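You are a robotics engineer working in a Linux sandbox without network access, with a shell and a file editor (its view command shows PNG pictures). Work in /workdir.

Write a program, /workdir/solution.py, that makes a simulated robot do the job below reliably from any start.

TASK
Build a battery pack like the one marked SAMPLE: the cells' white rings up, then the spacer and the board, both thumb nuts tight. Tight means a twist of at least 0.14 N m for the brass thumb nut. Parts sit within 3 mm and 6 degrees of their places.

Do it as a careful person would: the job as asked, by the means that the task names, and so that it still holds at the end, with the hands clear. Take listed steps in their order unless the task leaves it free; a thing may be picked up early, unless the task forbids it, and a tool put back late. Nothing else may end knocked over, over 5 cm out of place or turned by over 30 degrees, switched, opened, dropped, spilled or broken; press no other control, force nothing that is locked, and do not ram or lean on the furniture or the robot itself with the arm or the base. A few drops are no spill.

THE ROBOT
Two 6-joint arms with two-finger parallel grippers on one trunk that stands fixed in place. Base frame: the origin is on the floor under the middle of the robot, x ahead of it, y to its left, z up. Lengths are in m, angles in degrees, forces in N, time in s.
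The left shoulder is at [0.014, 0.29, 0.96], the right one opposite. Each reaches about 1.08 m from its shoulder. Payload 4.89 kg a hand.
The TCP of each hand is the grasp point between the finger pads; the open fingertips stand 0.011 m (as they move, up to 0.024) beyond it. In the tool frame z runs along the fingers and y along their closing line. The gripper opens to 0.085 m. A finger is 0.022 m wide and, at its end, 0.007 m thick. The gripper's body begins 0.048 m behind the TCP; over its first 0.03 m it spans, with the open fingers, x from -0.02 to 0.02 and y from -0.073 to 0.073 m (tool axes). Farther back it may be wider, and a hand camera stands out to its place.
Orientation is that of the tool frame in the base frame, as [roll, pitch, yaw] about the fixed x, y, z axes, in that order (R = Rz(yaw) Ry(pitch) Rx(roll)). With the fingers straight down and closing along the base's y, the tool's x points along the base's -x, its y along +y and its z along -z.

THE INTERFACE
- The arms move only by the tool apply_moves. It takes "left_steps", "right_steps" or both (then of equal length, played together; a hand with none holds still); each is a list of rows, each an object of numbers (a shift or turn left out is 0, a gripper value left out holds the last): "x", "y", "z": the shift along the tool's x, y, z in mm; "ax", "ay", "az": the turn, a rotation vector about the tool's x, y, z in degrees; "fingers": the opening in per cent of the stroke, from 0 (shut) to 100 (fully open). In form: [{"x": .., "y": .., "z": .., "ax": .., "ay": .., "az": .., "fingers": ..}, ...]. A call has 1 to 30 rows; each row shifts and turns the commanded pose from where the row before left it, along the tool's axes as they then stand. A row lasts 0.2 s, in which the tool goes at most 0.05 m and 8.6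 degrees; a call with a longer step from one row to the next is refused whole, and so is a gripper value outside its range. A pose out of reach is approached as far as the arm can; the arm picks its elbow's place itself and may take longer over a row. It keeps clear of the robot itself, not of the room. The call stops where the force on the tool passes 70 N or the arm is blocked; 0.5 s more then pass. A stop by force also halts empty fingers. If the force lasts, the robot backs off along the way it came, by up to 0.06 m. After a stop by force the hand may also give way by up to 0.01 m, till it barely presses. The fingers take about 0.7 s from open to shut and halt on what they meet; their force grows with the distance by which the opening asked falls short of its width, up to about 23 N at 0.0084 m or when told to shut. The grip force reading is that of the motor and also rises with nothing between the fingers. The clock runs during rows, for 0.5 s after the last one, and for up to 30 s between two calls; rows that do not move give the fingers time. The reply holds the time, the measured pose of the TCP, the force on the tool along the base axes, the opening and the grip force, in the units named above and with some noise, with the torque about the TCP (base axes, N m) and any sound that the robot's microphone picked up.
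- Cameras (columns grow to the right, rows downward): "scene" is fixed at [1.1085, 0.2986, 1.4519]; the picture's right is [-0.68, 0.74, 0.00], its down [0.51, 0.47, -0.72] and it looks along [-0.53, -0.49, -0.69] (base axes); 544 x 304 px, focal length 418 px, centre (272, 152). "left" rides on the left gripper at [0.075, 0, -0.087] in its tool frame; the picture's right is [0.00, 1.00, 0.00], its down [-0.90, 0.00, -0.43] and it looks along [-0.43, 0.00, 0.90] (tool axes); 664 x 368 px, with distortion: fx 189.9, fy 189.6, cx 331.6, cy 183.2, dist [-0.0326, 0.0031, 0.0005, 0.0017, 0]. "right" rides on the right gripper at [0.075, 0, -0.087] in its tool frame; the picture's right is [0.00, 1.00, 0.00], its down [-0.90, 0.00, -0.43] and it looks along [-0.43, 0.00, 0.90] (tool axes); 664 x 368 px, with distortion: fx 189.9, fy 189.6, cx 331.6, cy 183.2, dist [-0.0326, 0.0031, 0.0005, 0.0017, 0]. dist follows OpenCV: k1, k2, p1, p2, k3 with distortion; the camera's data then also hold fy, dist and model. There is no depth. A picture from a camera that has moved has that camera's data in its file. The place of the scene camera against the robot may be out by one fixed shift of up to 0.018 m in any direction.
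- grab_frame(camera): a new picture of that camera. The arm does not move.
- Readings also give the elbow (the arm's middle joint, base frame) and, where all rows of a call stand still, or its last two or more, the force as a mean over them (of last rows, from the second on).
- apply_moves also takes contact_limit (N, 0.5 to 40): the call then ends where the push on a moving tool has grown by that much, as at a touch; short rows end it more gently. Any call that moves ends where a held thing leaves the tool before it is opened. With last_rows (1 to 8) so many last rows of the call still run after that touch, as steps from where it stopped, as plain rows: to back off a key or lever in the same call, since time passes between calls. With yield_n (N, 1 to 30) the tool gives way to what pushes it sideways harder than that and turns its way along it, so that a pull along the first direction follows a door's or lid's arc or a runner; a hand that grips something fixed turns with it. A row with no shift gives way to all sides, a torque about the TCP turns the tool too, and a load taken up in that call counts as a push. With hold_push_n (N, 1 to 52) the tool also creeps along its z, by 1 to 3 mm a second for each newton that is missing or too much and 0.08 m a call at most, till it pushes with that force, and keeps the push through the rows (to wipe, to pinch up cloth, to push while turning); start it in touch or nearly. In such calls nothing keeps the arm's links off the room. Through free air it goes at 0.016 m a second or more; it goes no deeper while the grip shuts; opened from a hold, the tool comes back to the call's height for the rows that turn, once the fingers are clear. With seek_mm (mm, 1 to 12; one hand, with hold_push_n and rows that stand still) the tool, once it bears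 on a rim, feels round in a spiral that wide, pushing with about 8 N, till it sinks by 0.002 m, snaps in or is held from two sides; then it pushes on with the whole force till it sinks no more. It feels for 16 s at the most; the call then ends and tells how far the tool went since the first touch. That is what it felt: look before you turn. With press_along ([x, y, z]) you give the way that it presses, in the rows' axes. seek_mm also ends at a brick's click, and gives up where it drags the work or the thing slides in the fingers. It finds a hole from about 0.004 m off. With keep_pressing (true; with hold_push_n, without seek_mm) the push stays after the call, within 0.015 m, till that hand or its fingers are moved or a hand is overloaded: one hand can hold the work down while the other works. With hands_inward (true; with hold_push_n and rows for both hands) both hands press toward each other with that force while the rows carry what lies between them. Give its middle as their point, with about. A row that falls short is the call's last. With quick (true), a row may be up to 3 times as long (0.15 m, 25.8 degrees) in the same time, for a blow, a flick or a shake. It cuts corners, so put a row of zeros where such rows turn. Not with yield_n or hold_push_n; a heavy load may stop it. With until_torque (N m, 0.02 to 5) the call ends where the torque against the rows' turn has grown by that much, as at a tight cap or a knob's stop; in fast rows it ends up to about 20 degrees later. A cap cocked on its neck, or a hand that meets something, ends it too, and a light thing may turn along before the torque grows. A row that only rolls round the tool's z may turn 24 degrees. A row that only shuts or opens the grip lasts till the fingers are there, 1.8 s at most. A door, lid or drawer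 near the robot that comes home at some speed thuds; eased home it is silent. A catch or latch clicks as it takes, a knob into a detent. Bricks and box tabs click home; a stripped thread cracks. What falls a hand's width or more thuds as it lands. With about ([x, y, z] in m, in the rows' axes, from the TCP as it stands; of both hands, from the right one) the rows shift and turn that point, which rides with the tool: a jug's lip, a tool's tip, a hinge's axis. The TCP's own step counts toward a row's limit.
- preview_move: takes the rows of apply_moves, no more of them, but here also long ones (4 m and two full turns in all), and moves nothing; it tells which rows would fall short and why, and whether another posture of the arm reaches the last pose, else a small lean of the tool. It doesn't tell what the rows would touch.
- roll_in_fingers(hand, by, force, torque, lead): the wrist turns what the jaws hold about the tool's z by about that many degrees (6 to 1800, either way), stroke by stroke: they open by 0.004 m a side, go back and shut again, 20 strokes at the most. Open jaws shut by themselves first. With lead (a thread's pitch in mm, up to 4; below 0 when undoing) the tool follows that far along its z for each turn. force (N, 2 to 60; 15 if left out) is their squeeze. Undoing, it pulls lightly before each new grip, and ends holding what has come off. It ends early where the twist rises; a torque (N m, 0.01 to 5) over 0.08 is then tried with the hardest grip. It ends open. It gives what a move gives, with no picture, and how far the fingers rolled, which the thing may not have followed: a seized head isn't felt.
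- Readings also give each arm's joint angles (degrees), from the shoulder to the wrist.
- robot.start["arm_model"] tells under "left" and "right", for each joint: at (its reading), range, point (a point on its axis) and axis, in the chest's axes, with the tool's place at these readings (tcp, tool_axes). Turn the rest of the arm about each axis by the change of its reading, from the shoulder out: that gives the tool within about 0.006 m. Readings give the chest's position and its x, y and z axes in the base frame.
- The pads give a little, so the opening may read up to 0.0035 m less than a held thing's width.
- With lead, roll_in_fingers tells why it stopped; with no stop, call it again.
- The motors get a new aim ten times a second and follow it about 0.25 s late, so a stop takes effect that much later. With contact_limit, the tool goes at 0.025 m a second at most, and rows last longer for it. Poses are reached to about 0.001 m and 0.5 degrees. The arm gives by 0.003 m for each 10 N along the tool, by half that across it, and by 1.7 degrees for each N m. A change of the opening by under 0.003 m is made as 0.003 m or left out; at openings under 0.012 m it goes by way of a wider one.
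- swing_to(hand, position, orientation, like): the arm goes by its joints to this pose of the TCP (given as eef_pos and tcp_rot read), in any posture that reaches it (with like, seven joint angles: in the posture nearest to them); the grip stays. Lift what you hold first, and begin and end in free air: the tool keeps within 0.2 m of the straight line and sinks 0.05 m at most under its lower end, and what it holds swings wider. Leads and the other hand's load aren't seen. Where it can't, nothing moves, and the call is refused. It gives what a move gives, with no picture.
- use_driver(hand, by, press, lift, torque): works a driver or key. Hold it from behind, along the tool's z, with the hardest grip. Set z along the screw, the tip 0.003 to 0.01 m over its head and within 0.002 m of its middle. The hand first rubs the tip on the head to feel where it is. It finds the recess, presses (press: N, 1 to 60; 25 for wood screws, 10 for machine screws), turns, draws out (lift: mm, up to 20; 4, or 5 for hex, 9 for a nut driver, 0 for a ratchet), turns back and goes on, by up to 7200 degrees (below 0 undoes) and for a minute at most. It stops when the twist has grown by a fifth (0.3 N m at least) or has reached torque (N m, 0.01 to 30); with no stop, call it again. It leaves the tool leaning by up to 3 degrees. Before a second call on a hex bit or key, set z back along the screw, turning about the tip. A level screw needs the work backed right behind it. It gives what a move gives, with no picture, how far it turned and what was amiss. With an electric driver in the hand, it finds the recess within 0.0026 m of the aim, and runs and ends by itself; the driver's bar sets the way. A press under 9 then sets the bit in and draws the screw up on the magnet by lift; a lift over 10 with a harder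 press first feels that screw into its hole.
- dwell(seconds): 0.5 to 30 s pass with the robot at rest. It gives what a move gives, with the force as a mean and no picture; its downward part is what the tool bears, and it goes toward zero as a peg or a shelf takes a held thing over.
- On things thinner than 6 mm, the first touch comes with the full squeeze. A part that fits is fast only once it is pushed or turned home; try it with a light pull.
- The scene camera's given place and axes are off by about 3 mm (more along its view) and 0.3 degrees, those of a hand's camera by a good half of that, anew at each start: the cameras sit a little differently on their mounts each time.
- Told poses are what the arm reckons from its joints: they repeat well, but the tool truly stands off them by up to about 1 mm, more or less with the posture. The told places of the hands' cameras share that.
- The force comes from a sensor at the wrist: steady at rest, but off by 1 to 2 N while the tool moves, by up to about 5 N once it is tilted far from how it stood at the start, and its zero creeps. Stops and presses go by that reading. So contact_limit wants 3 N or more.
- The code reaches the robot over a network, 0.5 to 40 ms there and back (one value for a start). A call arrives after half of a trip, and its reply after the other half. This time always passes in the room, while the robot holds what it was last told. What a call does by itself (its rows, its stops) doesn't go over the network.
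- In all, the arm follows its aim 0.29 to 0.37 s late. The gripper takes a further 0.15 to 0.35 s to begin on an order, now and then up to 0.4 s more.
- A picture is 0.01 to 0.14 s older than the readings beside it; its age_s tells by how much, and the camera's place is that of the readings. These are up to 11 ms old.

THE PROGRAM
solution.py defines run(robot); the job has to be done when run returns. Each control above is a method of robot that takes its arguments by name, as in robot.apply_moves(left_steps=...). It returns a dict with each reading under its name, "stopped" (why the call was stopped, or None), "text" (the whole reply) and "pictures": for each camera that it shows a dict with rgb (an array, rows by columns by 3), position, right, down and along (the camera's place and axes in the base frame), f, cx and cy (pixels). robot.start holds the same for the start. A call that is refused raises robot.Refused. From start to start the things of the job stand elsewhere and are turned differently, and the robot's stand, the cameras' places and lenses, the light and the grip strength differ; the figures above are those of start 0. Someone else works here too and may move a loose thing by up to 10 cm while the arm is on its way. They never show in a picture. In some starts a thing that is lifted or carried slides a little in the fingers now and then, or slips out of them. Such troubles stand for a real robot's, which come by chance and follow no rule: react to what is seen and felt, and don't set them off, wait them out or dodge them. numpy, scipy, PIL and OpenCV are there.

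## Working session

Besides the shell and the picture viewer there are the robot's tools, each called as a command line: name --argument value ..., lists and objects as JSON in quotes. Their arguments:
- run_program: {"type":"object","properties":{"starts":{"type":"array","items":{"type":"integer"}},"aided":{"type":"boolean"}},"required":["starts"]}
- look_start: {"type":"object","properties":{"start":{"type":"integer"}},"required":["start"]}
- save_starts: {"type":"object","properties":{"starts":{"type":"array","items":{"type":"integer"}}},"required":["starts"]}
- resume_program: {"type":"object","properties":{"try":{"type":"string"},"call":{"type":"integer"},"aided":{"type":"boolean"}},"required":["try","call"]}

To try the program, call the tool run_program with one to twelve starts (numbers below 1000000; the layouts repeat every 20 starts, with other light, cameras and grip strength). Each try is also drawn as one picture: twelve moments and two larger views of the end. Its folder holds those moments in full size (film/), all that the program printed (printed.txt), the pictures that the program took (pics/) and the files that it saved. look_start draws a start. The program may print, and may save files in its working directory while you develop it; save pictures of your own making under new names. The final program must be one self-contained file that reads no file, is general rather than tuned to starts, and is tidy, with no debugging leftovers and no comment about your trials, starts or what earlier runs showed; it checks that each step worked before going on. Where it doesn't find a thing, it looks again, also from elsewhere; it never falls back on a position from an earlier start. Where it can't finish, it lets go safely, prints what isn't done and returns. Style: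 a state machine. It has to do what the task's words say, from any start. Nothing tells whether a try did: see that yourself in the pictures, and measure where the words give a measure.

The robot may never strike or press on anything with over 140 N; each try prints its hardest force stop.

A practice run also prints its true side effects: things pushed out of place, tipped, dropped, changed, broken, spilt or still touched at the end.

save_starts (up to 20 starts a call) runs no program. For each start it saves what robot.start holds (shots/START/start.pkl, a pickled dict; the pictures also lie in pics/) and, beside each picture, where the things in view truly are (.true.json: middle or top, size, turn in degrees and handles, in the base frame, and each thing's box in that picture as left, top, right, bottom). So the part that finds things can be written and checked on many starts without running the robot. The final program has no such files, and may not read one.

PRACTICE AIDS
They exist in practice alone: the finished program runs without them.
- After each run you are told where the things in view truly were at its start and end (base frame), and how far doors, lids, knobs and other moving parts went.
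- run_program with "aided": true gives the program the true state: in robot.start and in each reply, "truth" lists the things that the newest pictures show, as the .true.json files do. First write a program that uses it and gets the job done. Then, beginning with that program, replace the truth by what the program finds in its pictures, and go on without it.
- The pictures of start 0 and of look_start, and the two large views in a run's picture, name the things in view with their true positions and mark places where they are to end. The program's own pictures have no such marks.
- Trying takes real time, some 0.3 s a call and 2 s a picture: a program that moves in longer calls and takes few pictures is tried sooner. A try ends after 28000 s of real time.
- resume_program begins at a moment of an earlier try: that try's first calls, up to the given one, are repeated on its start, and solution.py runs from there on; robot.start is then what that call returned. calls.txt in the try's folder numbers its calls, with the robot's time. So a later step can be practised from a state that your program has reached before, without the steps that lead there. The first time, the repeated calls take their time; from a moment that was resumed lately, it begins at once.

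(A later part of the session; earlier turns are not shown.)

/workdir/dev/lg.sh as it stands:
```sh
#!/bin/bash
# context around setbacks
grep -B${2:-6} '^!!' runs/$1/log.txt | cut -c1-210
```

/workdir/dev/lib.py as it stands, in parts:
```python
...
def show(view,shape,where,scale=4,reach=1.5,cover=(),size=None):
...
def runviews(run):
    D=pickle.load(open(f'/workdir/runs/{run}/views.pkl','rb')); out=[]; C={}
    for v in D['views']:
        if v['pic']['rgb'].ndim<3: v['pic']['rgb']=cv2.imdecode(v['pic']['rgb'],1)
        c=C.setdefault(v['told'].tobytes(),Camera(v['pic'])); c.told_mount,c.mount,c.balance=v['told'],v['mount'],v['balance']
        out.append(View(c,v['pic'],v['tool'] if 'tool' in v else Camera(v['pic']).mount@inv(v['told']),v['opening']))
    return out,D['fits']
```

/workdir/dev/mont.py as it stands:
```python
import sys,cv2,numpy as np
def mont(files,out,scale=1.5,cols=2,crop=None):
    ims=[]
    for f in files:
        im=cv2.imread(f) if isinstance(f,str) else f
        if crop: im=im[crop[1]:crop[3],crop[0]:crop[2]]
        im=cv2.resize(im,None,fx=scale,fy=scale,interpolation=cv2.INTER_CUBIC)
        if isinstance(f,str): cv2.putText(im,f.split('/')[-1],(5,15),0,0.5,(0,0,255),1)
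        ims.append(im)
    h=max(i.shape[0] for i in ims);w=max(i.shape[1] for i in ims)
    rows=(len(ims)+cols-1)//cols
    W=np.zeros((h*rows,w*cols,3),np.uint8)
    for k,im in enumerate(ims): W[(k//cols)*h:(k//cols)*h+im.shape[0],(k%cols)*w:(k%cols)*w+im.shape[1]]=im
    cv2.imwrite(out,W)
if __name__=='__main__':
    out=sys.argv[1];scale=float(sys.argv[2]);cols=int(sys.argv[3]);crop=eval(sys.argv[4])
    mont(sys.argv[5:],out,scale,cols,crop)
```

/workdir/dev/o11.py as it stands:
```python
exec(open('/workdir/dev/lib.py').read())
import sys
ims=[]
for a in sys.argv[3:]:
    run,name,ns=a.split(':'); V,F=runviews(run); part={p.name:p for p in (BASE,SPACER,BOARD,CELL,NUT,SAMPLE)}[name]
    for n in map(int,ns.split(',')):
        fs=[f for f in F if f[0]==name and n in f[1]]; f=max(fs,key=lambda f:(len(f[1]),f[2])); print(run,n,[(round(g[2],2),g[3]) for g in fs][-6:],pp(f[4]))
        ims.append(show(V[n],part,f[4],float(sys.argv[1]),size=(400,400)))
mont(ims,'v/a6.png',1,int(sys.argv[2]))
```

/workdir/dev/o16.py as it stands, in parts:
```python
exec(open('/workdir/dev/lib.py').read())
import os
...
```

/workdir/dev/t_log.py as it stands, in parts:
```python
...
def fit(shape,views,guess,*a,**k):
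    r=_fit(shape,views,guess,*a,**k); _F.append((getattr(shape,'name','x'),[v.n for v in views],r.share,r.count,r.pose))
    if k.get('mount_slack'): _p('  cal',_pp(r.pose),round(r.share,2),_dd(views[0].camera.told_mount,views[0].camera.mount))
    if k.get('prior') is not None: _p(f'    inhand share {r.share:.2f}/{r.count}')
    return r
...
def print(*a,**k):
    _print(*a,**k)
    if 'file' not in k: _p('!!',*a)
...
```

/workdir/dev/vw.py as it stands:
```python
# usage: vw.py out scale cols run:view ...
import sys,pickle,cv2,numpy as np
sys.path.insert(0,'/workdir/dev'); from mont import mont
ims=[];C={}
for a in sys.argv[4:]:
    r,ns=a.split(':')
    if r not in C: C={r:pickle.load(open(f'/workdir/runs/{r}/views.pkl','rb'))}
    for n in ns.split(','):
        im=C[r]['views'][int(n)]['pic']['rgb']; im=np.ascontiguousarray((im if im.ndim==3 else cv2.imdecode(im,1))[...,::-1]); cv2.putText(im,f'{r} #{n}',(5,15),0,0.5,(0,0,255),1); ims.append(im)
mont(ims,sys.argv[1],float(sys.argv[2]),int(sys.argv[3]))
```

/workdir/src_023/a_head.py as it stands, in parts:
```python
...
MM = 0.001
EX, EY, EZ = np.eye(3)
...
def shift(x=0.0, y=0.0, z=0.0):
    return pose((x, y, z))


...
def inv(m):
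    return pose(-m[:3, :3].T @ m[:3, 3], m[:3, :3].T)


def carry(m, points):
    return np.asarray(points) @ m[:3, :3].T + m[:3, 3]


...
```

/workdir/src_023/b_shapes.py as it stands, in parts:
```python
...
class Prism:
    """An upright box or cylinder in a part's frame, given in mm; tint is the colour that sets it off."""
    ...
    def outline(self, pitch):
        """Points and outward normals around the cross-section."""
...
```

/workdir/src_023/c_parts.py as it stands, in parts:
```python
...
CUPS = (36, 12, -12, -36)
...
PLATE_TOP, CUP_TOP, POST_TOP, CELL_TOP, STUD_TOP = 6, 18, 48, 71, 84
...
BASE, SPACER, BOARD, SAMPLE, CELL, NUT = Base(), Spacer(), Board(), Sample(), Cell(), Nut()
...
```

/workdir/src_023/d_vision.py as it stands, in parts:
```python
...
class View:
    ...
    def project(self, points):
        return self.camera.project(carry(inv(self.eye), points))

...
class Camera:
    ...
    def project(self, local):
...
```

```bash
cd /workdir; grep -n -B14 -A42 -m1 '^!!' runs/026_start212/log.txt | cut -c1-200; grep -E 'examine nut|feel left' runs/026_start212/log.txt | tail -12 | cut -c1-170
```

```text
227-  press (5, 3) {} moved [-0.2, -0.2, 4.6, -0.1, -0.1, 0.0] F [-1.1, -0.5, 4.0] None
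228-  press (5, 3) {} moved [-0.1, 0.0, 0.0, 0.0, 0.0, 0.0] F [-1.6, -0.9, 6.4] None
229-  look #71 right [27, 26, 100, 137, 95, 26]
230-  base True [625.9, -28.9, 748.1] rpy [-0.0, -0.0, 90.0] d [-0.2, -0.6, -0.2, -0.0, 0.0, 0.2] share 1.00/103
231-  gauge ['nut'] [4.4] shares [(0.84, 59), (0.84, 59)]
232-== fetch_part t=595.8 cpu=44 mem=144 call=372
233-  look #72 left [32, 58, 43, 100, 90, 20]
234-  look #73 left [17, 52, 54, 106, 90, 4]
235-  look #74 left [22, 48, 62, 109, 90, 10]
236-  search nut views [72, 73, 74] [([739, 2, 746], 1.0)]
237-  examine nut [737.8, 2.2, 747.6] rpy [0.0, 0.0, 0.0] moved [3.9, 0.3, -0.5] best [(0.96, 10), (0.95, 7), (0.94, 4), (0.94, 4)]
238-  feel left left [-0.1, -0.6, -0.2, 0.1, -0.2, 0.2] F [-0.5, 0.3, 0.5] 
239-  feel left left [-0.2, -0.7, -1.6, 0.3, -0.2, 0.1] F [-0.6, 0.2, 2.2] 
240-  take left nut w=0.0216 held [0.4, 0.0, 24.7] rpy [180.0, -0.2, 180.0] tool [738.0, 1.5, 772.3] rpy [-179.5, 0.2, 164.9]
241:!! Setback in fetch_part: the nut has left the left hand
242-== recover t=630.8 cpu=47 mem=144 call=393
243-== survey t=634.5 cpu=47 mem=144 call=396
244-  look #75 left [17, 8, 105, 122, 93, 17]
245-  look #76 right [13, 6, 108, 123, 92, 12]
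246-  search sample views [75, 76] [([627, -32, 748], 0.99), ([678, 182, 748], 0.95)]
247-  base True [624.1, -30.1, 749.4] rpy [-0.0, -0.0, 89.7] d [-1.2, 1.8, 1.3, -0.0, -0.0, -0.3] share 1.00/215
248-  search nut views [75, 76] [([738, -13, 751], 0.84), ([496, -220, 759], 0.73), ([495, -270, 759], 0.71), ([495, -253, 759], 0.64)]
249-  look #77 right [27, 26, 100, 137, 95, 26]
250-  base True [625.6, -28.9, 748.4] rpy [-0.0, 0.0, 90.0] d [1.3, -1.5, -1.0, -0.0, 0.0, 0.3] share 1.00/103
251-  gauge ['nut'] [inf] shares [(0.25, 17), (0.27, 18)]
252-  look #78 left [8, 23, 90, 109, 89, 8]
253-  look #79 right [4, 22, 92, 110, 90, 4]
254-  search sample views [75, 76, 78, 79] [([627, -33, 748], 0.99), ([679, 181, 748], 0.99)]
255-  base True [623.9, -30.1, 749.8] rpy [-0.0, -0.0, 90.0] d [-1.2, 1.7, 1.3, -0.0, -0.0, 0.0] share 0.80/430
256-  search nut views [75, 76, 78, 79] [([739, -11, 749], 0.88), ([496, -220, 759], 0.73), ([498, -272, 759], 0.72), ([495, -253, 759], 0.64)]
257-== fetch_part t=667.4 cpu=70 mem=175 call=414
258-  look #80 left [23, 67, 25, 92, 90, 87]
259-  look #81 left [18, 39, 78, 117, 90, 83]
260-  look #82 left [23, 49, 60, 109, 90, 87]
261-  search nut views [80, 81, 82] [([740, -12, 751], 0.85)]
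262-  examine nut [739.3, -11.8, 751.5] rpy [161.0, 88.0, 64.0] moved [0.3, -1.1, 2.4] best [(0.77, 92), (0.76, 92), (0.75, 92), (0.66, 88)]
263-  feel left left [-0.5, -0.1, 0.7, -0.2, -0.2, 0.1] F [0.8, -0.8, 1.8] 
264-  feel left left [3.5, 0.1, -4.0, 0.2, 0.2, 0.0] F [0.7, -1.0, 2.7] STOP
265-!! Setback in fetch_part: the fingers met something on their way to the nut
266-== recover t=714.0 cpu=75 mem=175 call=430
267-== survey t=717.1 cpu=75 mem=175 call=433
268-  look #83 left [17, 8, 104, 122, 93, 17]
269-  look #84 right [13, 6, 108, 123, 92, 12]
270-  search sample views [83, 84] [([627, -32, 749], 0.99), ([677, 183, 748], 0.93)]
271-  base True [624.0, -30.1, 749.7] rpy [-0.0, -0.0, 89.7] d [-0.0, -0.1, -0.1, 0.0, 0.0, -0.4] share 1.00/212
272-  search nut views [83, 84] [([737, -13, 751], 0.86), ([496, -269, 759], 0.71), ([496, -220, 759], 0.7), ([496, -241, 759], 0.63)]
273-== fetch_part t=728.1 cpu=82 mem=175 call=440
274-  look #85 left [19, 71, 17, 88, 90, -70]
275-  look #86 left [29, 46, 66, 111, 90, -60]
276-  look #87 left [23, 49, 59, 108, 90, -66]
277-  search nut views [85, 86, 87] [([740, -12, 751], 0.9)]
278-  examine nut [739.2, -11.9, 751.9] rpy [2.5, 87.8, -92.5] moved [1.7, 1.4, 0.9] best [(0.84, 88), (0.8, 85), (0.78, 84), (0.63, 91)]
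279-  feel left left [-0.8, 0.0, 0.0, 0.1, 0.0, -0.2] F [0.5, -1.1, 1.5] 
280-  feel left left [3.5, 0.0, -3.7, -0.2, 0.1, 0.3] F [0.8, -1.2, 2.8] STOP
281-!! Setback in fetch_part: the fingers met something on their way to the nut
282-== recover t=767.7 cpu=87 mem=175 call=459
283-== survey t=770.5 cpu=87 mem=175 call=461
  examine nut [739.3, -11.9, 752.3] rpy [161.0, 88.3, 64.0] moved [0.4, -1.7, 3.4] best [(0.74, 92), (0.72, 92), (0.72, 92), (0.71, 92)]
  feel left left [1.4, 0.5, -0.9, -0.1, 0.4, 0.1] F [0.5, -0.5, 1.9] 
  feel left left [2.7, 0.2, -3.6, 0.1, -0.1, 0.2] F [0.2, -0.6, 3.1] STOP
  examine nut [739.4, -11.8, 751.9] rpy [-18.7, 89.1, -116.3] moved [0.2, -1.6, 2.8] best [(0.77, 89), (0.72, 91), (0.71, 91), (0.66, 90)]
  feel left left [0.7, -0.2, 0.1, -0.0, -0.0, 0.0] F [0.4, -0.5, 1.6] 
  feel left left [3.6, -1.0, -3.5, -0.0, 0.0, 0.1] F [0.4, -0.2, 2.5] STOP
  examine nut [739.5, -11.5, 751.7] rpy [-154.7, 83.7, 109.7] moved [1.3, 1.8, 0.8] best [(0.79, 96), (0.78, 96), (0.77, 96), (0.76, 96)]
  feel left left [0.9, 0.3, -0.7, -0.3, 0.3, 0.1] F [0.6, -0.1, 1.5] 
  feel left left [3.6, -0.3, -4.0, 0.2, 0.3, 0.2] F [0.9, -0.1, 2.4] STOP
  examine nut [739.5, -11.7, 751.8] rpy [161.0, 89.0, 64.0] moved [0.2, -1.0, 2.6] best [(0.79, 91), (0.77, 91), (0.76, 91), (0.62, 89)]
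  feel left left [-0.7, -0.1, -0.1, 0.4, 0.0, 0.3] F [0.6, -0.2, 1.3] 
  feel left left [2.7, 0.1, -3.9, 0.4, 0.0, 0.3] F [0.3, -0.1, 1.9] STOP
```

```bash
cd /workdir; python3 dev/o11.py 6 3 026_start212:nut:80,81,82,85,86,87; python3 dev/vw.py v/a1.png 1 2 026_start212:74,82
```

```text
026_start212 80 [(np.float64(0.65), 205), (np.float64(0.54), 173), (np.float64(0.4), 133), (np.float64(0.77), 258), (np.float64(0.76), 241), (np.float64(0.64), 202)] [739.34 -11.8  751.48] rpy [160.98  88.03  64.02]
026_start212 81 [(np.float64(0.65), 205), (np.float64(0.54), 173), (np.float64(0.4), 133), (np.float64(0.77), 258), (np.float64(0.76), 241), (np.float64(0.64), 202)] [739.34 -11.8  751.48] rpy [160.98  88.03  64.02]
026_start212 82 [(np.float64(0.65), 205), (np.float64(0.54), 173), (np.float64(0.4), 133), (np.float64(0.77), 258), (np.float64(0.76), 241), (np.float64(0.64), 202)] [739.34 -11.8  751.48] rpy [160.98  88.03  64.02]
026_start212 85 [(np.float64(0.63), 205), (np.float64(0.55), 171), (np.float64(0.35), 110), (np.float64(0.78), 245), (np.float64(0.84), 280), (np.float64(0.55), 169)] [739.21 -11.93 751.89] rpy [  2.47  87.83 -92.47]
026_start212 86 [(np.float64(0.63), 205), (np.float64(0.55), 171), (np.float64(0.35), 110), (np.float64(0.78), 245), (np.float64(0.84), 280), (np.float64(0.55), 169)] [739.21 -11.93 751.89] rpy [  2.47  87.83 -92.47]
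026_start212 87 [(np.float64(0.63), 205), (np.float64(0.55), 171), (np.float64(0.35), 110), (np.float64(0.78), 245), (np.float64(0.84), 280), (np.float64(0.55), 169)] [739.21 -11.93 751.89] rpy [  2.47  87.83 -92.47]
```

View /workdir/v/a6.png

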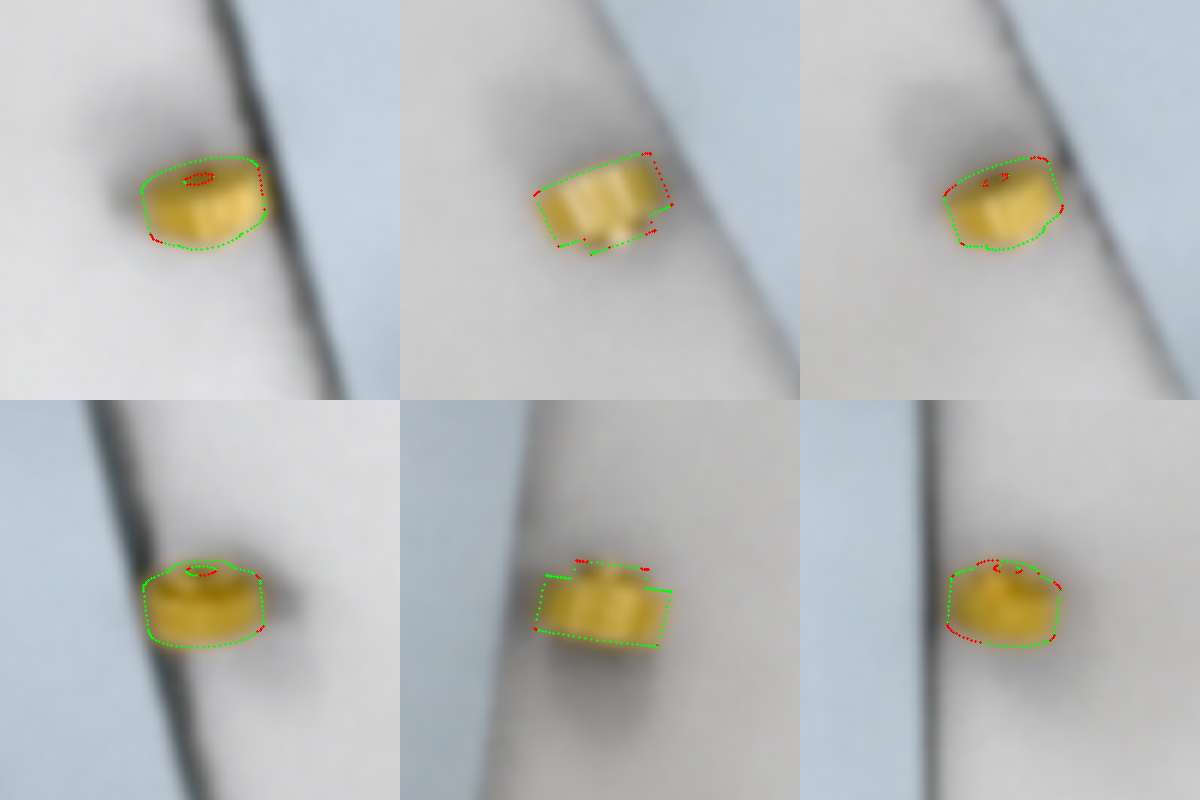

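View /workdir/v/a1.png

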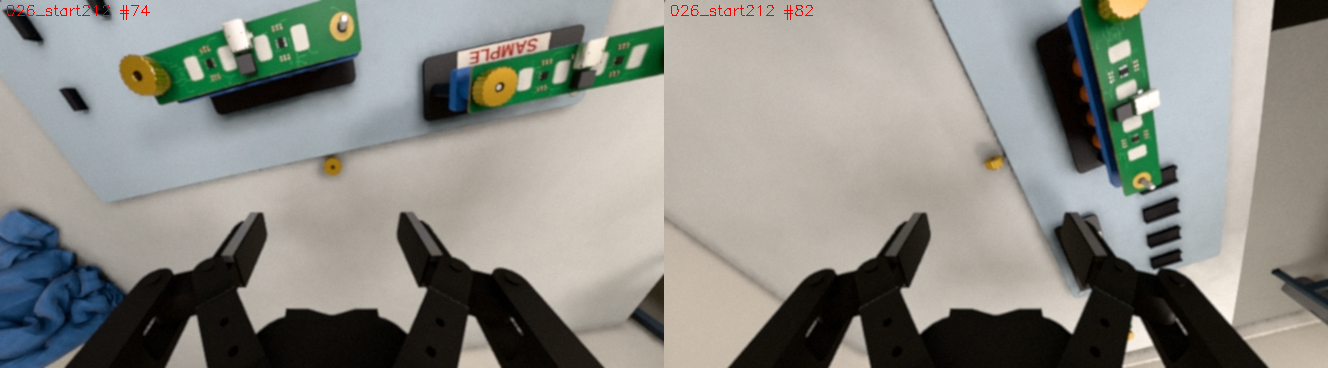

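```bash
cd /workdir; dev/lg.sh 026_start204 9 | grep -v inhand | cut -c1-220; echo; echo =====219; grep -n -A75 -m1 'examine spacer' runs/026_start219/log.txt | grep -vE 'inhand|search' | cut -c1-170
```

```text
  feel right left [-0.3, 0.6, 0.5, -0.1, 0.0, 0.0] F [0.3, 0.4, 1.0] 
  take right base w=0.0226 held [0.2, 0.0, 31.5] rpy [180.0, -0.0, 0.0] tool [780.8, -2.1, 777.2] rpy [-168.4, -1.6, 102.0]
  look #17 right [20, 65, 37, 91, 87, 97] base held [-0.0, 0.3, 31.7] rpy [180.0, 0.3, 0.0] d [-0.2, -0.3, -0.2, -0.0, -0.4, -0.0]
== set_base t=99.4 cpu=18 mem=145 call=59
  site [85.0, -10.0, 0.0] rpy [0.0, 0.0, 90.0]
  look #18 right [24, 54, 62, 116, 90, 114] base held [0.2, 0.6, 30.9] rpy [-180.0, 2.8, 0.5] d [0.2, -0.3, 0.8, 0.0, -2.5, -0.5]
  feel right left [-1.2, 0.5, -13.9, 0.2, 1.1, 0.3] F [0.3, 0.6, -0.4] STOP
!! Setback in set_base: the base met something on its way down
--
  press (5, 3) {} moved [-0.4, 0.1, 0.2, 0.1, -0.2, -0.0] F [0.7, -2.0, 5.9] None
  look #74 right [26, 40, 76, 127, 95, 27]
  base True [736.2, 20.3, 747.5] rpy [-0.0, 0.0, 88.7] d [-0.5, -1.1, -0.9, -0.0, -0.0, -0.0] share 1.00/103
  gauge ['nut'] [4.4] shares [(0.87, 69), (0.87, 69)]
== fetch_part t=627.3 cpu=46 mem=153 call=386
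  look #75 left [20, 50, 58, 108, 90, 5]
  look #76 left [5, 54, 50, 105, 90, -10]
  look #77 left [9, 46, 65, 112, 90, -6]
  search nut views [75, 76, 77] []
!! Setback in fetch_part: the nut is not where it was
== recover t=641.2 cpu=47 mem=153 call=396
== survey t=643.1 cpu=47 mem=153 call=398
  look #78 left [11, 11, 102, 123, 92, 11]
  look #79 right [16, 15, 97, 122, 93, 16]
  search sample views [78, 79] [([739, 17, 742], 0.96), ([731, 233, 742], 0.96)]
  base True [734.8, 20.2, 748.2] rpy [-0.0, 0.0, 88.8] d [-0.1, 1.4, 0.7, 0.0, 0.0, 0.0] share 1.00/226
  search nut views [78, 79] [([735, 121, 749], 0.92), ([546, -222, 752], 0.68), ([545, -194, 752], 0.63), ([545, -173, 752], 0.62)]
== fetch_part t=652.1 cpu=53 mem=171 call=405
!! Setback in fetch_part: no hand can get at the nut
--
  look #81 right [16, 15, 97, 122, 92, 16]
  search sample views [80, 81] [([739, 24, 742], 0.96), ([731, 241, 742], 0.94)]
  base True [734.5, 20.1, 748.5] rpy [0.0, 0.0, 88.9] d [-0.1, 0.2, 0.3, 0.0, -0.0, 0.1] share 1.00/227
  search nut views [80, 81] [([799, 162, 739], 1.0), ([735, 121, 747], 0.92), ([546, -236, 752], 0.67), ([545, -174, 752], 0.67), ([545, -194, 752], 0.66)]
== fetch_part t=672.2 cpu=60 mem=171 call=415
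  look #82 left [20, 50, 59, 109, 90, 6]
  look #83 left [5, 55, 50, 104, 90, -10]
  look #84 left [9, 46, 65, 111, 90, -5]
  search nut views [82, 83, 84] []
!! Setback in fetch_part: the nut is not where it was
--
  base True [736.7, 20.4, 745.5] rpy [-0.0, -0.0, 89.3] d [-0.5, 0.1, -1.2, -0.0, -0.0, 0.3] share 1.00/89
  feel left left [-0.4, 0.3, -0.1, -0.1, -0.1, 0.0] F [0.0, -0.4, 1.0] 
  look #99 right [26, 40, 77, 128, 96, 27]
  base True [737.3, 20.7, 746.8] rpy [0.0, -0.0, 89.3] d [0.3, -0.5, 1.3, 0.0, 0.0, -0.0] share 0.97/99
  gauge ['nut'] [4.5] shares [(0.69, 40), (0.77, 44)]
== inspect t=851.8 cpu=77 mem=172 call=523
  look #100 right [26, 40, 76, 128, 96, 27]
  base True [737.3, 20.8, 747.0] rpy [-0.0, -0.0, 89.3] d [0.0, 0.0, 0.2, -0.0, -0.0, -0.0] share 1.00/105
  gauge ['board', 'nut', 'nut'] [1.1, 4.7, 4.3] shares [(0.99, 159), (0.83, 64), (0.83, 64), (0.75, 48), (0.78, 47)]
!! The pack is built and both nuts are tight.

=====219
166:  examine spacer [749.1, -124.7, 747.8] rpy [-0.8, 0.6, 99.4] moved [-3.5, 2.8, 2.2] best [(0.92, 1)]
167-  feel right left [0.5, -0.4, -0.4, -0.1, 0.3, 0.1] F [0.1, 0.4, 0.7] 
168-  feel right left [-0.2, 0.0, -0.6, -0.3, 0.1, -0.4] F [0.0, 0.3, 0.9] 
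169-  take right spacer w=0.0305 held [-0.0, 0.0, 25.6] rpy [180.0, 0.4, 180.0] tool [749.6, -124.2, 773.4] rpy [179.8, -1.0, -80.2]
171-  look #55 right [13, 47, 76, 123, 91, -86] spacer held [5.9, -0.4, 26.0] rpy [179.9, 0.2, 179.3] d [-5.9, -0.4, -0.4, -0.1, 0.2, 0.7]
172-== seat_part t=446.9 cpu=28 mem=145 call=289
174-  look #56 right [31, 35, 81, 116, 90, -63] spacer held [6.0, -0.3, 25.8] rpy [179.9, 0.9, 179.3] d [-0.1, 0.1, 0.2, 0.0, -0.8, -0.0]
175-  base True [689.5, 57.0, 746.7] rpy [-0.0, 0.0, 94.8] d [0.9, 0.1, -0.2, -0.0, -0.0, -0.0] share 0.99/154
177-  look #57 right [28, 48, 62, 110, 91, -66] spacer held [6.1, -0.2, 25.8] rpy [179.8, 0.2, 179.4] d [-0.0, 0.0, -0.0, -0.1, 0.7, -0.1]
178-  base True [689.3, 56.9, 747.2] rpy [0.0, -0.0, 94.9] d [-0.1, 0.3, 0.6, 0.0, -0.0, 0.1] share 0.99/206
179-  feel right left [0.3, 0.3, -22.4, 0.2, -0.2, 0.1] F [-0.1, 0.1, 1.3] STOP
180-  press (10, 3) {} moved [-0.3, -1.0, 0.8, -0.2, 0.0, -0.1] F [-1.0, -1.4, 9.6] None
181-  press (10, 3) {'seek_mm': 3} moved [1.2, 1.1, 0.4, -0.0, -0.0, 0.4] F [0.1, 0.2, 9.3] None
182-  press (10, 3) {} moved [0.0, -0.0, 0.2, 0.0, 0.0, 0.0] F [0.1, 0.6, 9.8] None
183-  press (10, 3) {'seek_mm': 3} moved [-1.8, 0.7, 0.1, 0.2, 0.3, -0.8] F [1.2, -1.1, 7.5] None
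184-  press (10, 3) {} moved [-0.0, 0.0, 0.3, 0.2, -0.3, 0.5] F [1.0, -1.0, 9.7] None
185-!! Setback in seat_part: the spacer does not go home
186-== recover t=507.7 cpu=30 mem=145 call=304
187-== survey t=509.4 cpu=30 mem=145 call=306
188-  look #58 left [7, 10, 103, 123, 92, 12]
190-  look #59 right [18, 20, 90, 120, 92, 14] spacer held [5.6, -0.2, 25.8] rpy [179.9, 3.9, 179.9] d [0.5, 0.1, 0.1, 0.0, -3.6, -0.5]
192-  base True [689.2, 56.6, 747.3] rpy [-0.0, -0.0, 95.3] d [-0.3, 0.1, 0.0, -0.0, -0.0, 0.4] share 1.00/272
195-== seat_part t=522.8 cpu=37 mem=166 call=314
197-  look #60 right [29, 33, 85, 120, 86, 114] spacer held [5.7, -0.1, 25.5] rpy [179.8, 4.1, 179.9] d [-0.1, 0.0, 0.3, -0.1, -0.2, 0.0]
198-  base True [689.4, 57.0, 746.6] rpy [0.0, 0.0, 95.0] d [0.4, -0.2, -0.7, 0.0, 0.0, -0.3] share 1.00/121
200-  look #61 right [26, 46, 68, 115, 86, 111] spacer held [6.3, 0.1, 24.9] rpy [179.8, 2.7, 179.8] d [-0.5, 0.2, 0.6, 0.0, 1.4, 0.1]
201-  base True [689.6, 57.0, 746.2] rpy [0.0, 0.0, 95.1] d [-0.1, -0.2, -0.4, -0.0, -0.0, 0.1] share 1.00/176
202-  feel right left [1.5, 0.2, -24.2, 0.1, 0.1, -0.3] F [0.0, 0.2, 1.5] STOP
203-  press (10, 3) {} moved [0.1, 0.2, 0.3, -0.2, -0.2, -0.0] F [-0.4, 1.4, 9.6] None
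204-  press (10, 3) {'seek_mm': 3} moved [2.4, 0.1, 0.7, 0.3, -0.1, -1.2] F [-0.9, -0.2, 7.9] None
205-  press (10, 3) {} moved [-0.3, 0.6, 0.5, -0.2, -0.2, 1.0] F [-0.8, 0.2, 9.3] None
206-  press (10, 3) {'seek_mm': 3} moved [2.3, -0.4, 1.2, 0.1, 0.2, -0.5] F [-0.2, 0.8, 7.6] None
207-  press (10, 3) {} moved [-0.0, -0.0, 0.2, -0.1, -0.0, 0.8] F [0.2, 0.6, 10.5] None
208-!! Setback in seat_part: the spacer does not go home
209-== recover t=590.9 cpu=39 mem=166 call=330
210-== survey t=592.7 cpu=39 mem=166 call=332
211-  look #62 left [8, 10, 103, 123, 92, 12]
213-  look #63 right [18, 19, 91, 120, 92, 14] spacer held [5.4, -0.2, 25.2] rpy [179.9, 8.2, 179.9] d [0.9, -0.3, -0.4, 0.1, -5.5, -0.1]
215-  base True [689.6, 56.6, 746.9] rpy [-0.0, -0.0, 95.4] d [-0.3, 0.0, 0.6, -0.0, -0.0, 0.3] share 1.00/271
218-== seat_part t=606.0 cpu=47 mem=168 call=340
220-  look #64 right [27, 32, 88, 123, 82, 112] spacer held [5.4, -0.1, 25.2] rpy [179.9, 8.2, 179.9] d [0.0, 0.0, 0.0, -0.0, 0.0, -0.0]
221-  base True [690.0, 56.8, 745.7] rpy [0.0, 0.0, 95.0] d [0.2, -0.4, -1.2, 0.0, 0.0, -0.4] share 1.00/102
223-  look #65 right [24, 45, 70, 118, 82, 110] spacer held [5.7, 0.1, 24.8] rpy [179.9, 6.8, 179.7] d [-0.3, 0.2, 0.5, 0.1, 1.4, 0.2]
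224-  base True [689.6, 56.9, 746.4] rpy [0.0, -0.0, 95.0] d [0.1, 0.4, 0.7, -0.0, -0.0, 0.1] share 0.97/149
225-  feel right left [3.4, 0.1, -23.3, 0.1, -0.4, 0.2] F [0.1, 0.6, 2.2] STOP
226-  press (10, 3) {} moved [0.3, 0.7, 0.2, -0.1, -0.1, 0.0] F [-0.5, 0.7, 10.8] None
227-  press (10, 3) {'seek_mm': 3} moved [0.4, -1.6, 0.5, 0.2, 0.1, -2.1] F [1.7, 0.6, 8.2] None
228-  press (10, 3) {} moved [0.6, 0.1, 0.5, -0.3, -0.2, 1.0] F [0.5, 0.6, 10.2] None
229-  press (10, 3) {'seek_mm': 3} moved [0.8, 1.5, 0.4, 0.0, 0.3, 0.8] F [-0.6, 0.7, 9.9] None
230-  press (10, 3) {} moved [0.4, 0.3, 0.3, 0.3, -0.1, -1.1] F [-0.8, 0.8, 9.7] None
231-!! Setback in seat_part: the spacer does not go home
232-== recover t=672.3 cpu=48 mem=168 call=354
233-== survey t=674.0 cpu=48 mem=168 call=356
234-  look #66 left [8, 10, 103, 123, 92, 12]
236-  look #67 right [18, 20, 91, 120, 92, 14] spacer held [5.0, -0.1, 25.3] rpy [179.9, 10.7, 179.9] d [0.6, -0.2, -0.6, 0.0, -3.9, -0.2]
238-  base True [689.8, 56.5, 746.8] rpy [-0.0, -0.0, 95.1] d [-0.4, -0.3, 0.4, -0.0, -0.0, 0.1] share 1.00/272
241-== put_back t=687.3 cpu=55 mem=170 call=364
```

```bash
cd /workdir; grep -nE '^==|press|feel right.*STOP|gauge|look #(4[0-9]|5[0-4]|6[6-9]|7[0-9]) ' runs/026_start219/log.txt | cut -c1-150 | sed -n '8,60p'; sed -n 241,275p runs/026_start219/log.txt | grep -v inhand | cut -c1-170
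cat > dev/o21.py <<'P'
# usage: o21.py scale cols run:views  -- crops around the base
exec(open('/workdir/dev/lib.py').read())
ims=[]
for a in sys.argv[3:]:
    run,ns=a.split(':'); V,F=runviews(run)
    for n in map(int,ns.split(',')):
        f=[f for f in F if f[0]=='base' and min(f[1])<=n][-1]; v=V[n]; s=float(sys.argv[1])
        im=cv2.resize(np.clip(v.rgb/1.3,0,1)[...,::-1]**0.7*255,None,fx=s,fy=s,interpolation=cv2.INTER_CUBIC).clip(0,255).astype(np.uint8)
        for x in CUPS:
            for p in v.project(carry(f[4],np.c_[Prism(x,0,9.2,0,0).outline(3*MM)[0],np.full(19,CELL_TOP*MM)])): cv2.circle(im,tuple(((p+.5)*s).astype(int).tolist()),1,(255,0,255),-1)
        c=v.project(carry(f[4],EZ*0.05)); x0=int(np.clip(c[0]*s-330,0,im.shape[1]-660)); y0=int(np.clip(c[1]*s-200,0,im.shape[0]-400))
        im=np.ascontiguousarray(im[y0:y0+400,x0:x0+660]); cv2.putText(im,f'{run} #{n}',(5,15),0,0.5,(0,0,255),1); ims.append(im)
mont(ims,'/workdir/v/a6.png',1,int(sys.argv[2]))
P
python3 dev/o21.py 3.5 2 026_start219:52,56,58,59,62,63
```

```text
56:== pass_cell t=142.2 cpu=20 mem=145 call=91
62:== seat_part t=163.3 cpu=20 mem=145 call=103
71:  press (10, 3) {} moved [-0.6, -0.4, 0.1, 0.0, 0.0, 0.0] F [-2.5, -0.6, 10.4] None
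74:  gauge ['cell'] [0.7] shares [(0.93, 76)]
75:== fetch_part t=193.2 cpu=21 mem=145 call=123
85:== pass_cell t=222.5 cpu=22 mem=145 call=143
91:== seat_part t=243.1 cpu=22 mem=145 call=155
100:  press (10, 3) {} moved [-0.3, -0.1, 0.0, -0.0, 0.0, -0.1] F [-2.0, -0.8, 8.8] None
103:  gauge ['cell'] [-0.0] shares [(0.95, 76)]
104:== fetch_part t=269.4 cpu=23 mem=145 call=171
114:== pass_cell t=292.3 cpu=23 mem=145 call=186
116:  look #40 left [2, 31, 105, 138, 44, 93] cell held [14.2, -0.0, 20.5] rpy [-0.0, 87.6, 0.0] d [-1.4, -0.2, -0.8, -0.0, -1.2, -0.0]
117:  look #41 right [11, 31, 98, 140, 45, -74]
120:== seat_part t=313.1 cpu=24 mem=145 call=198
122:  look #42 right [28, 36, 73, 109, 90, -67] cell held [-0.1, -0.2, 37.1] rpy [179.9, -0.6, -180.0] d [0.5, -0.2, -0.5, -0.1, 0.4, 0.0]
126:  look #43 right [26, 48, 67, 115, 89, -69] cell held [0.8, -0.3, 36.5] rpy [180.0, -1.2, -180.0] d [-0.9, -0.1, 0.6, 0.0, 0.6, 0.0]
129:  press (10, 3) {} moved [-0.2, -0.1, 0.0, 0.0, 0.1, -0.0] F [-1.3, -0.4, 9.3] None
130:  look #44 right [30, 38, 81, 129, 95, 24]
132:  gauge ['cell'] [0.2] shares [(0.96, 77)]
133:== fetch_part t=342.9 cpu=25 mem=145 call=218
134:  look #45 left [-10, 23, 105, 128, 90, 0]
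135:  look #46 left [-4, 19, 111, 130, 90, 6]
142:  look #47 left [-4, 24, 115, 138, 90, 0] cell held [-13.6, 0.0, 17.9] rpy [-179.8, -87.4, 180.0] d [-0.7, 0.0, -0.7, 0.2, -2.8, 0.0]
143:== pass_cell t=370.1 cpu=25 mem=145 call=238
145:  look #48 left [4, 30, 104, 138, 48, -84] cell held [-14.4, -0.0, 18.4] rpy [-179.9, -87.7, 180.0] d [0.4, -0.1, 0.7, -0.0, 0.3, -0.0]
146:  look #49 right [11, 31, 97, 138, 46, -75]
149:== seat_part t=391.1 cpu=26 mem=145 call=250
151:  look #50 right [26, 34, 76, 110, 90, -69] cell held [-0.8, -0.1, 37.3] rpy [-180.0, 0.5, 180.0] d [0.5, -0.1, -0.6, 0.0, -0.3, 0.0]
155:  look #51 right [25, 46, 70, 116, 90, -70] cell held [0.4, -0.3, 36.7] rpy [179.9, -0.7, -180.0] d [-1.2, -0.2, 0.6, -0.1, 1.2, 0.0]
158:  press (10, 3) {} moved [-0.4, -0.2, 0.0, -0.0, 0.1, 0.0] F [-1.3, -0.7, 9.1] None
159:  look #52 right [30, 38, 81, 130, 95, 24]
161:  gauge ['cell'] [-0.0] shares [(0.95, 77)]
162:== fetch_part t=420.7 cpu=27 mem=145 call=270
163:  look #53 right [18, 37, 81, 118, 90, -81]
164:  look #54 right [13, 42, 73, 115, 90, -87]
172:== seat_part t=446.9 cpu=28 mem=145 call=289
179:  feel right left [0.3, 0.3, -22.4, 0.2, -0.2, 0.1] F [-0.1, 0.1, 1.3] STOP
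180:  press (10, 3) {} moved [-0.3, -1.0, 0.8, -0.2, 0.0, -0.1] F [-1.0, -1.4, 9.6] None
181:  press (10, 3) {'seek_mm': 3} moved [1.2, 1.1, 0.4, -0.0, -0.0, 0.4] F [0.1, 0.2, 9.3] None
182:  press (10, 3) {} moved [0.0, -0.0, 0.2, 0.0, 0.0, 0.0] F [0.1, 0.6, 9.8] None
183:  press (10, 3) {'seek_mm': 3} moved [-1.8, 0.7, 0.1, 0.2, 0.3, -0.8] F [1.2, -1.1, 7.5] None
184:  press (10, 3) {} moved [-0.0, 0.0, 0.3, 0.2, -0.3, 0.5] F [1.0, -1.0, 9.7] None
186:== recover t=507.7 cpu=30 mem=145 call=304
187:== survey t=509.4 cpu=30 mem=145 call=306
195:== seat_part t=522.8 cpu=37 mem=166 call=314
202:  feel right left [1.5, 0.2, -24.2, 0.1, 0.1, -0.3] F [0.0, 0.2, 1.5] STOP
203:  press (10, 3) {} moved [0.1, 0.2, 0.3, -0.2, -0.2, -0.0] F [-0.4, 1.4, 9.6] None
204:  press (10, 3) {'seek_mm': 3} moved [2.4, 0.1, 0.7, 0.3, -0.1, -1.2] F [-0.9, -0.2, 7.9] None
205:  press (10, 3) {} moved [-0.3, 0.6, 0.5, -0.2, -0.2, 1.0] F [-0.8, 0.2, 9.3] None
206:  press (10, 3) {'seek_mm': 3} moved [2.3, -0.4, 1.2, 0.1, 0.2, -0.5] F [-0.2, 0.8, 7.6] None
207:  press (10, 3) {} moved [-0.0, -0.0, 0.2, -0.1, -0.0, 0.8] F [0.2, 0.6, 10.5] None
209:== recover t=590.9 cpu=39 mem=166 call=330
210:== survey t=592.7 cpu=39 mem=166 call=332
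== put_back t=687.3 cpu=55 mem=170 call=364
  look #68 right [9, 46, 80, 127, 79, 94] spacer held [5.0, 0.0, 25.6] rpy [179.8, 8.8, 179.9] d [-0.0, 0.2, -0.3, -0.1, 1.8, -0.1]
  feel right left [1.4, 0.7, -9.6, 0.0, 0.8, -0.0] F [0.2, 0.4, 2.3] STOP
== fetch_part t=705.0 cpu=56 mem=170 call=370
  look #69 right [18, 38, 80, 118, 90, -76]
  look #70 right [13, 42, 73, 115, 90, -82]
  search spacer views [69, 70] [([748, -94, 746], 0.93)]
  examine spacer [748.2, -94.8, 747.8] rpy [-0.9, 0.6, 94.5] moved [-1.5, 24.7, -0.7] best [(0.9, 1)]
  look #71 right [20, 40, 77, 116, 90, -74]
  look #72 right [15, 43, 71, 114, 90, -79]
  search spacer views [71, 72] [([748, -94, 745], 0.96)]
  examine spacer [748.6, -94.6, 747.5] rpy [-1.1, 0.4, 94.6] moved [0.4, 0.2, -0.3] best [(0.88, 1)]
  feel right left [0.2, 0.2, -0.2, 0.2, 0.1, 0.1] F [-0.3, 0.1, 1.1] 
  feel right left [0.0, -0.2, -0.8, -0.1, -0.1, 0.0] F [-0.1, 0.5, 1.2] 
  take right spacer w=0.03 held [-0.1, 0.0, 25.2] rpy [180.0, 0.1, 180.0] tool [748.6, -94.5, 772.7] rpy [-179.8, -0.5, -85.5]
  look #73 right [15, 48, 74, 122, 91, -79] spacer held [0.1, -0.2, 25.0] rpy [-179.9, 0.8, 179.9] d [-0.3, -0.2, 0.3, 0.1, -0.7, 0.1]
== seat_part t=735.9 cpu=58 mem=170 call=391
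  look #74 right [31, 35, 81, 116, 91, -64] spacer held [0.0, -0.1, 25.3] rpy [-179.9, 0.8, 179.8] d [0.1, 0.1, -0.3, -0.0, 0.0, 0.0]
  base True [690.2, 57.0, 745.8] rpy [-0.0, 0.0, 94.7] d [0.5, -0.4, -1.0, 0.0, 0.0, -0.5] share 0.99/143
  look #75 right [28, 48, 63, 110, 91, -67] spacer held [0.3, -0.1, 25.0] rpy [-179.9, 0.5, 180.0] d [-0.2, -0.0, 0.3, 0.0, 0.3, -0.1]
  base True [689.7, 56.5, 747.0] rpy [0.0, 0.0, 94.7] d [-0.4, 0.6, 1.2, 0.0, 0.0, 0.0] share 0.99/241
  feel right left [-0.3, 0.0, -0.7, -0.1, 0.0, 0.1] F [-0.1, 1.2, 3.4] 
  press (10, 3) {} moved [-0.1, -0.2, -0.0, -0.0, 0.1, 0.0] F [-2.2, -1.1, 10.9] None
  look #76 right [30, 38, 80, 129, 95, 24]
  base True [690.4, 56.5, 746.1] rpy [-0.0, 0.0, 94.9] d [-0.1, -0.7, -1.0, -0.0, -0.0, 0.2] share 0.99/104
  gauge ['spacer'] [0.3] shares [(0.98, 128)]
== fetch_part t=761.7 cpu=59 mem=170 call=406
  look #77 right [20, 30, 93, 124, 90, -75]
  look #78 right [14, 34, 88, 121, 90, -81]
  search board views [77, 78] [([678, -122, 755], 1.0)]
  examine board [677.7, -122.7, 757.3] rpy [1.0, 0.3, 94.7] moved [-0.2, 0.5, -0.1] best [(0.98, 1)]
```

View /workdir/v/a6.png

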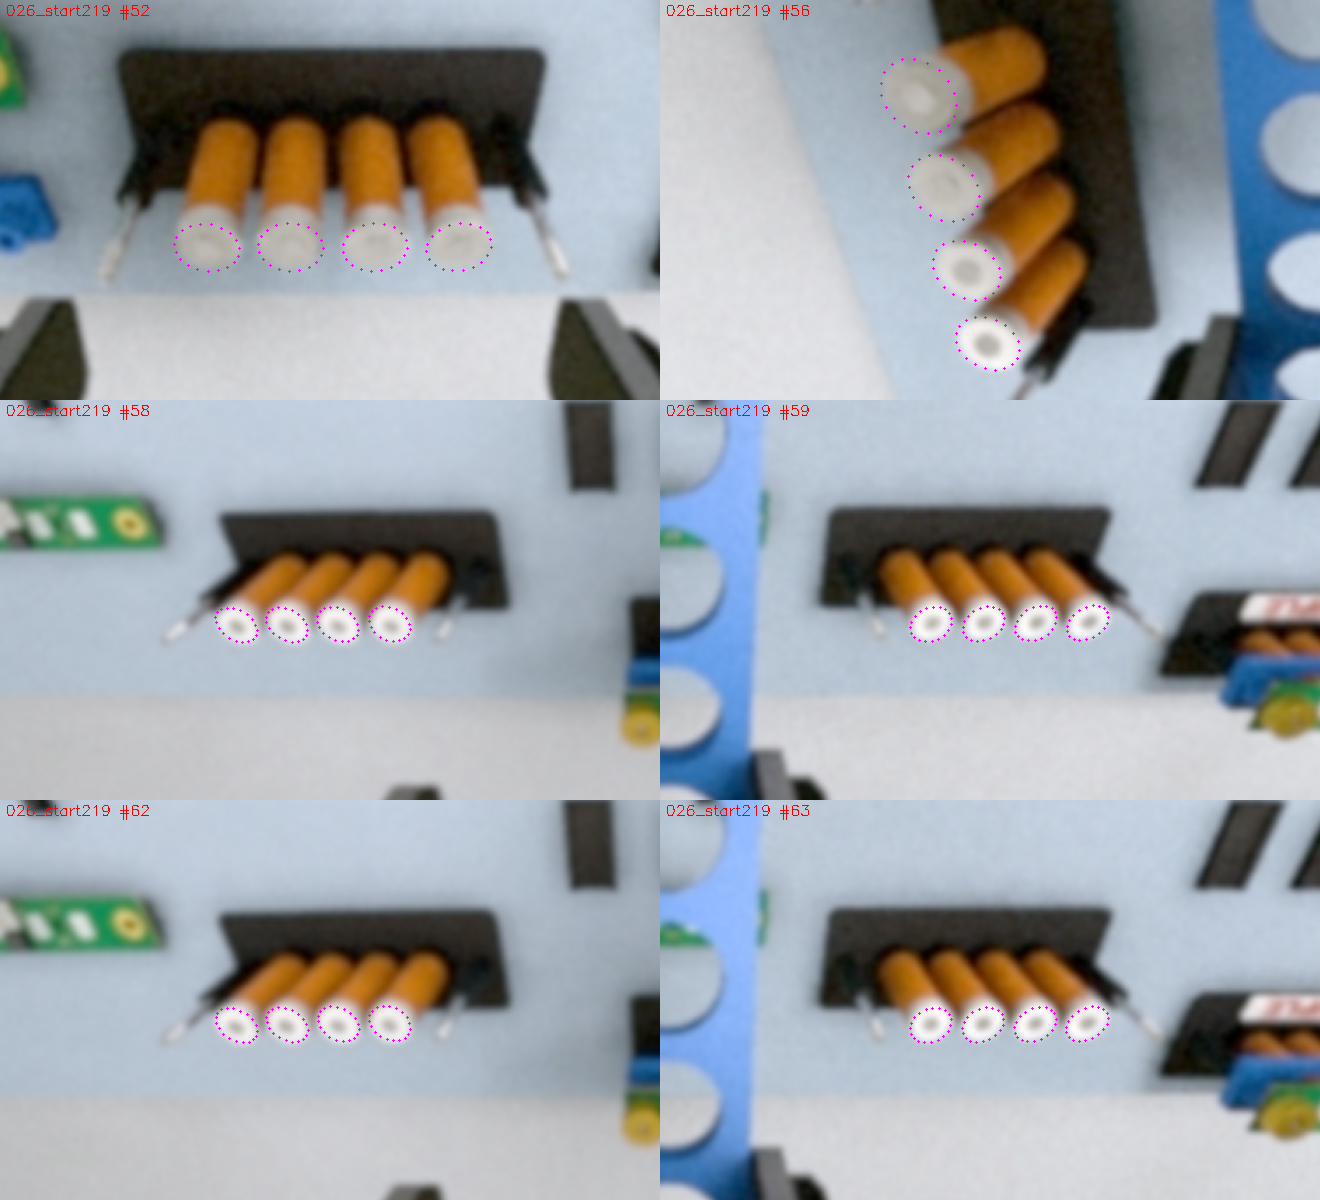

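```bash
cd /workdir; sed -n 169,178p runs/026_start219/log.txt | cut -c1-170; cat > dev/o22.py <<'P'
exec(open('/workdir/dev/lib.py').read())
V,F=runviews('026_start219'); ims=[]
for n in (55,56,59,73):
    v=V[n]; f=[f for f in F if f[0]=='spacer' and f[1]==[n]][-1]
    out=[]
    for dx in (-48,-24,0,24,48):
        g=fit(SPACER,[v],f[4]@shift(dx*MM),(6,1,6,3,12,2),(14,10,7,5,3,2,1.5)); out.append((dx,round(g.share,2),g.count,np.round((inv(v.tool)@g.pose)[:3,3]*1e3,1).tolist()))
    print(n,out); ims.append(show(v,SPACER,f[4],1.0))
mont(ims,'v/a6.png',1,2)
P
python3 dev/o22.py
```

```text
  take right spacer w=0.0305 held [-0.0, 0.0, 25.6] rpy [180.0, 0.4, 180.0] tool [749.6, -124.2, 773.4] rpy [179.8, -1.0, -80.2]
    inhand share 0.43/80
  look #55 right [13, 47, 76, 123, 91, -86] spacer held [5.9, -0.4, 26.0] rpy [179.9, 0.2, 179.3] d [-5.9, -0.4, -0.4, -0.1, 0.2, 0.7]
== seat_part t=446.9 cpu=28 mem=145 call=289
    inhand share 0.72/145
  look #56 right [31, 35, 81, 116, 90, -63] spacer held [6.0, -0.3, 25.8] rpy [179.9, 0.9, 179.3] d [-0.1, 0.1, 0.2, 0.0, -0.8, -0.0]
  base True [689.5, 57.0, 746.7] rpy [-0.0, 0.0, 94.8] d [0.9, 0.1, -0.2, -0.0, -0.0, -0.0] share 0.99/154
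    inhand share 0.61/122
  look #57 right [28, 48, 62, 110, 91, -66] spacer held [6.1, -0.2, 25.8] rpy [179.8, 0.2, 179.4] d [-0.0, 0.0, -0.0, -0.1, 0.7, -0.1]
  base True [689.3, 56.9, 747.2] rpy [0.0, -0.0, 94.9] d [-0.1, 0.3, 0.6, 0.0, -0.0, 0.1] share 0.99/206
55 [(-48, np.float64(0.69), 178, [54.0, -1.0, 26.3]), (-24, np.float64(0.94), 254, [30.1, -0.7, 26.0]), (0, np.float64(0.39), 108, [6.9, -1.5, 31.9]), (24, np.float64(0.55), 90, [-18.2, -0.6, 26.9]), (48, np.float64(0.3), 46, [-36.8, -3.2, 41.8])]
56 [(-48, np.float64(0.69), 175, [54.2, -0.9, 26.2]), (-24, np.float64(0.93), 251, [30.2, -0.6, 25.9]), (0, np.float64(0.72), 144, [6.1, -0.2, 25.7]), (24, np.float64(0.54), 90, [-17.9, 0.1, 26.7]), (48, np.float64(0.32), 37, [-44.1, 0.3, 28.5])]
59 [(-48, np.float64(0.67), 168, [53.7, -0.3, 28.9]), (-24, np.float64(0.94), 249, [29.9, -0.3, 27.0]), (0, np.float64(0.7), 140, [5.6, -0.2, 25.6]), (24, np.float64(0.51), 85, [-18.3, -0.3, 26.0]), (48, np.float64(0.3), 34, [-43.6, -0.3, 26.4])]
73 [(-48, np.float64(0.45), 113, [48.0, -0.3, 25.3]), (-24, np.float64(0.56), 137, [24.0, -0.3, 25.4]), (0, np.float64(0.97), 183, [0.1, -0.2, 25.0]), (24, np.float64(0.73), 109, [-24.0, -0.1, 24.7]), (48, np.float64(0.64), 64, [-48.6, 0.1, 24.7])]
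```

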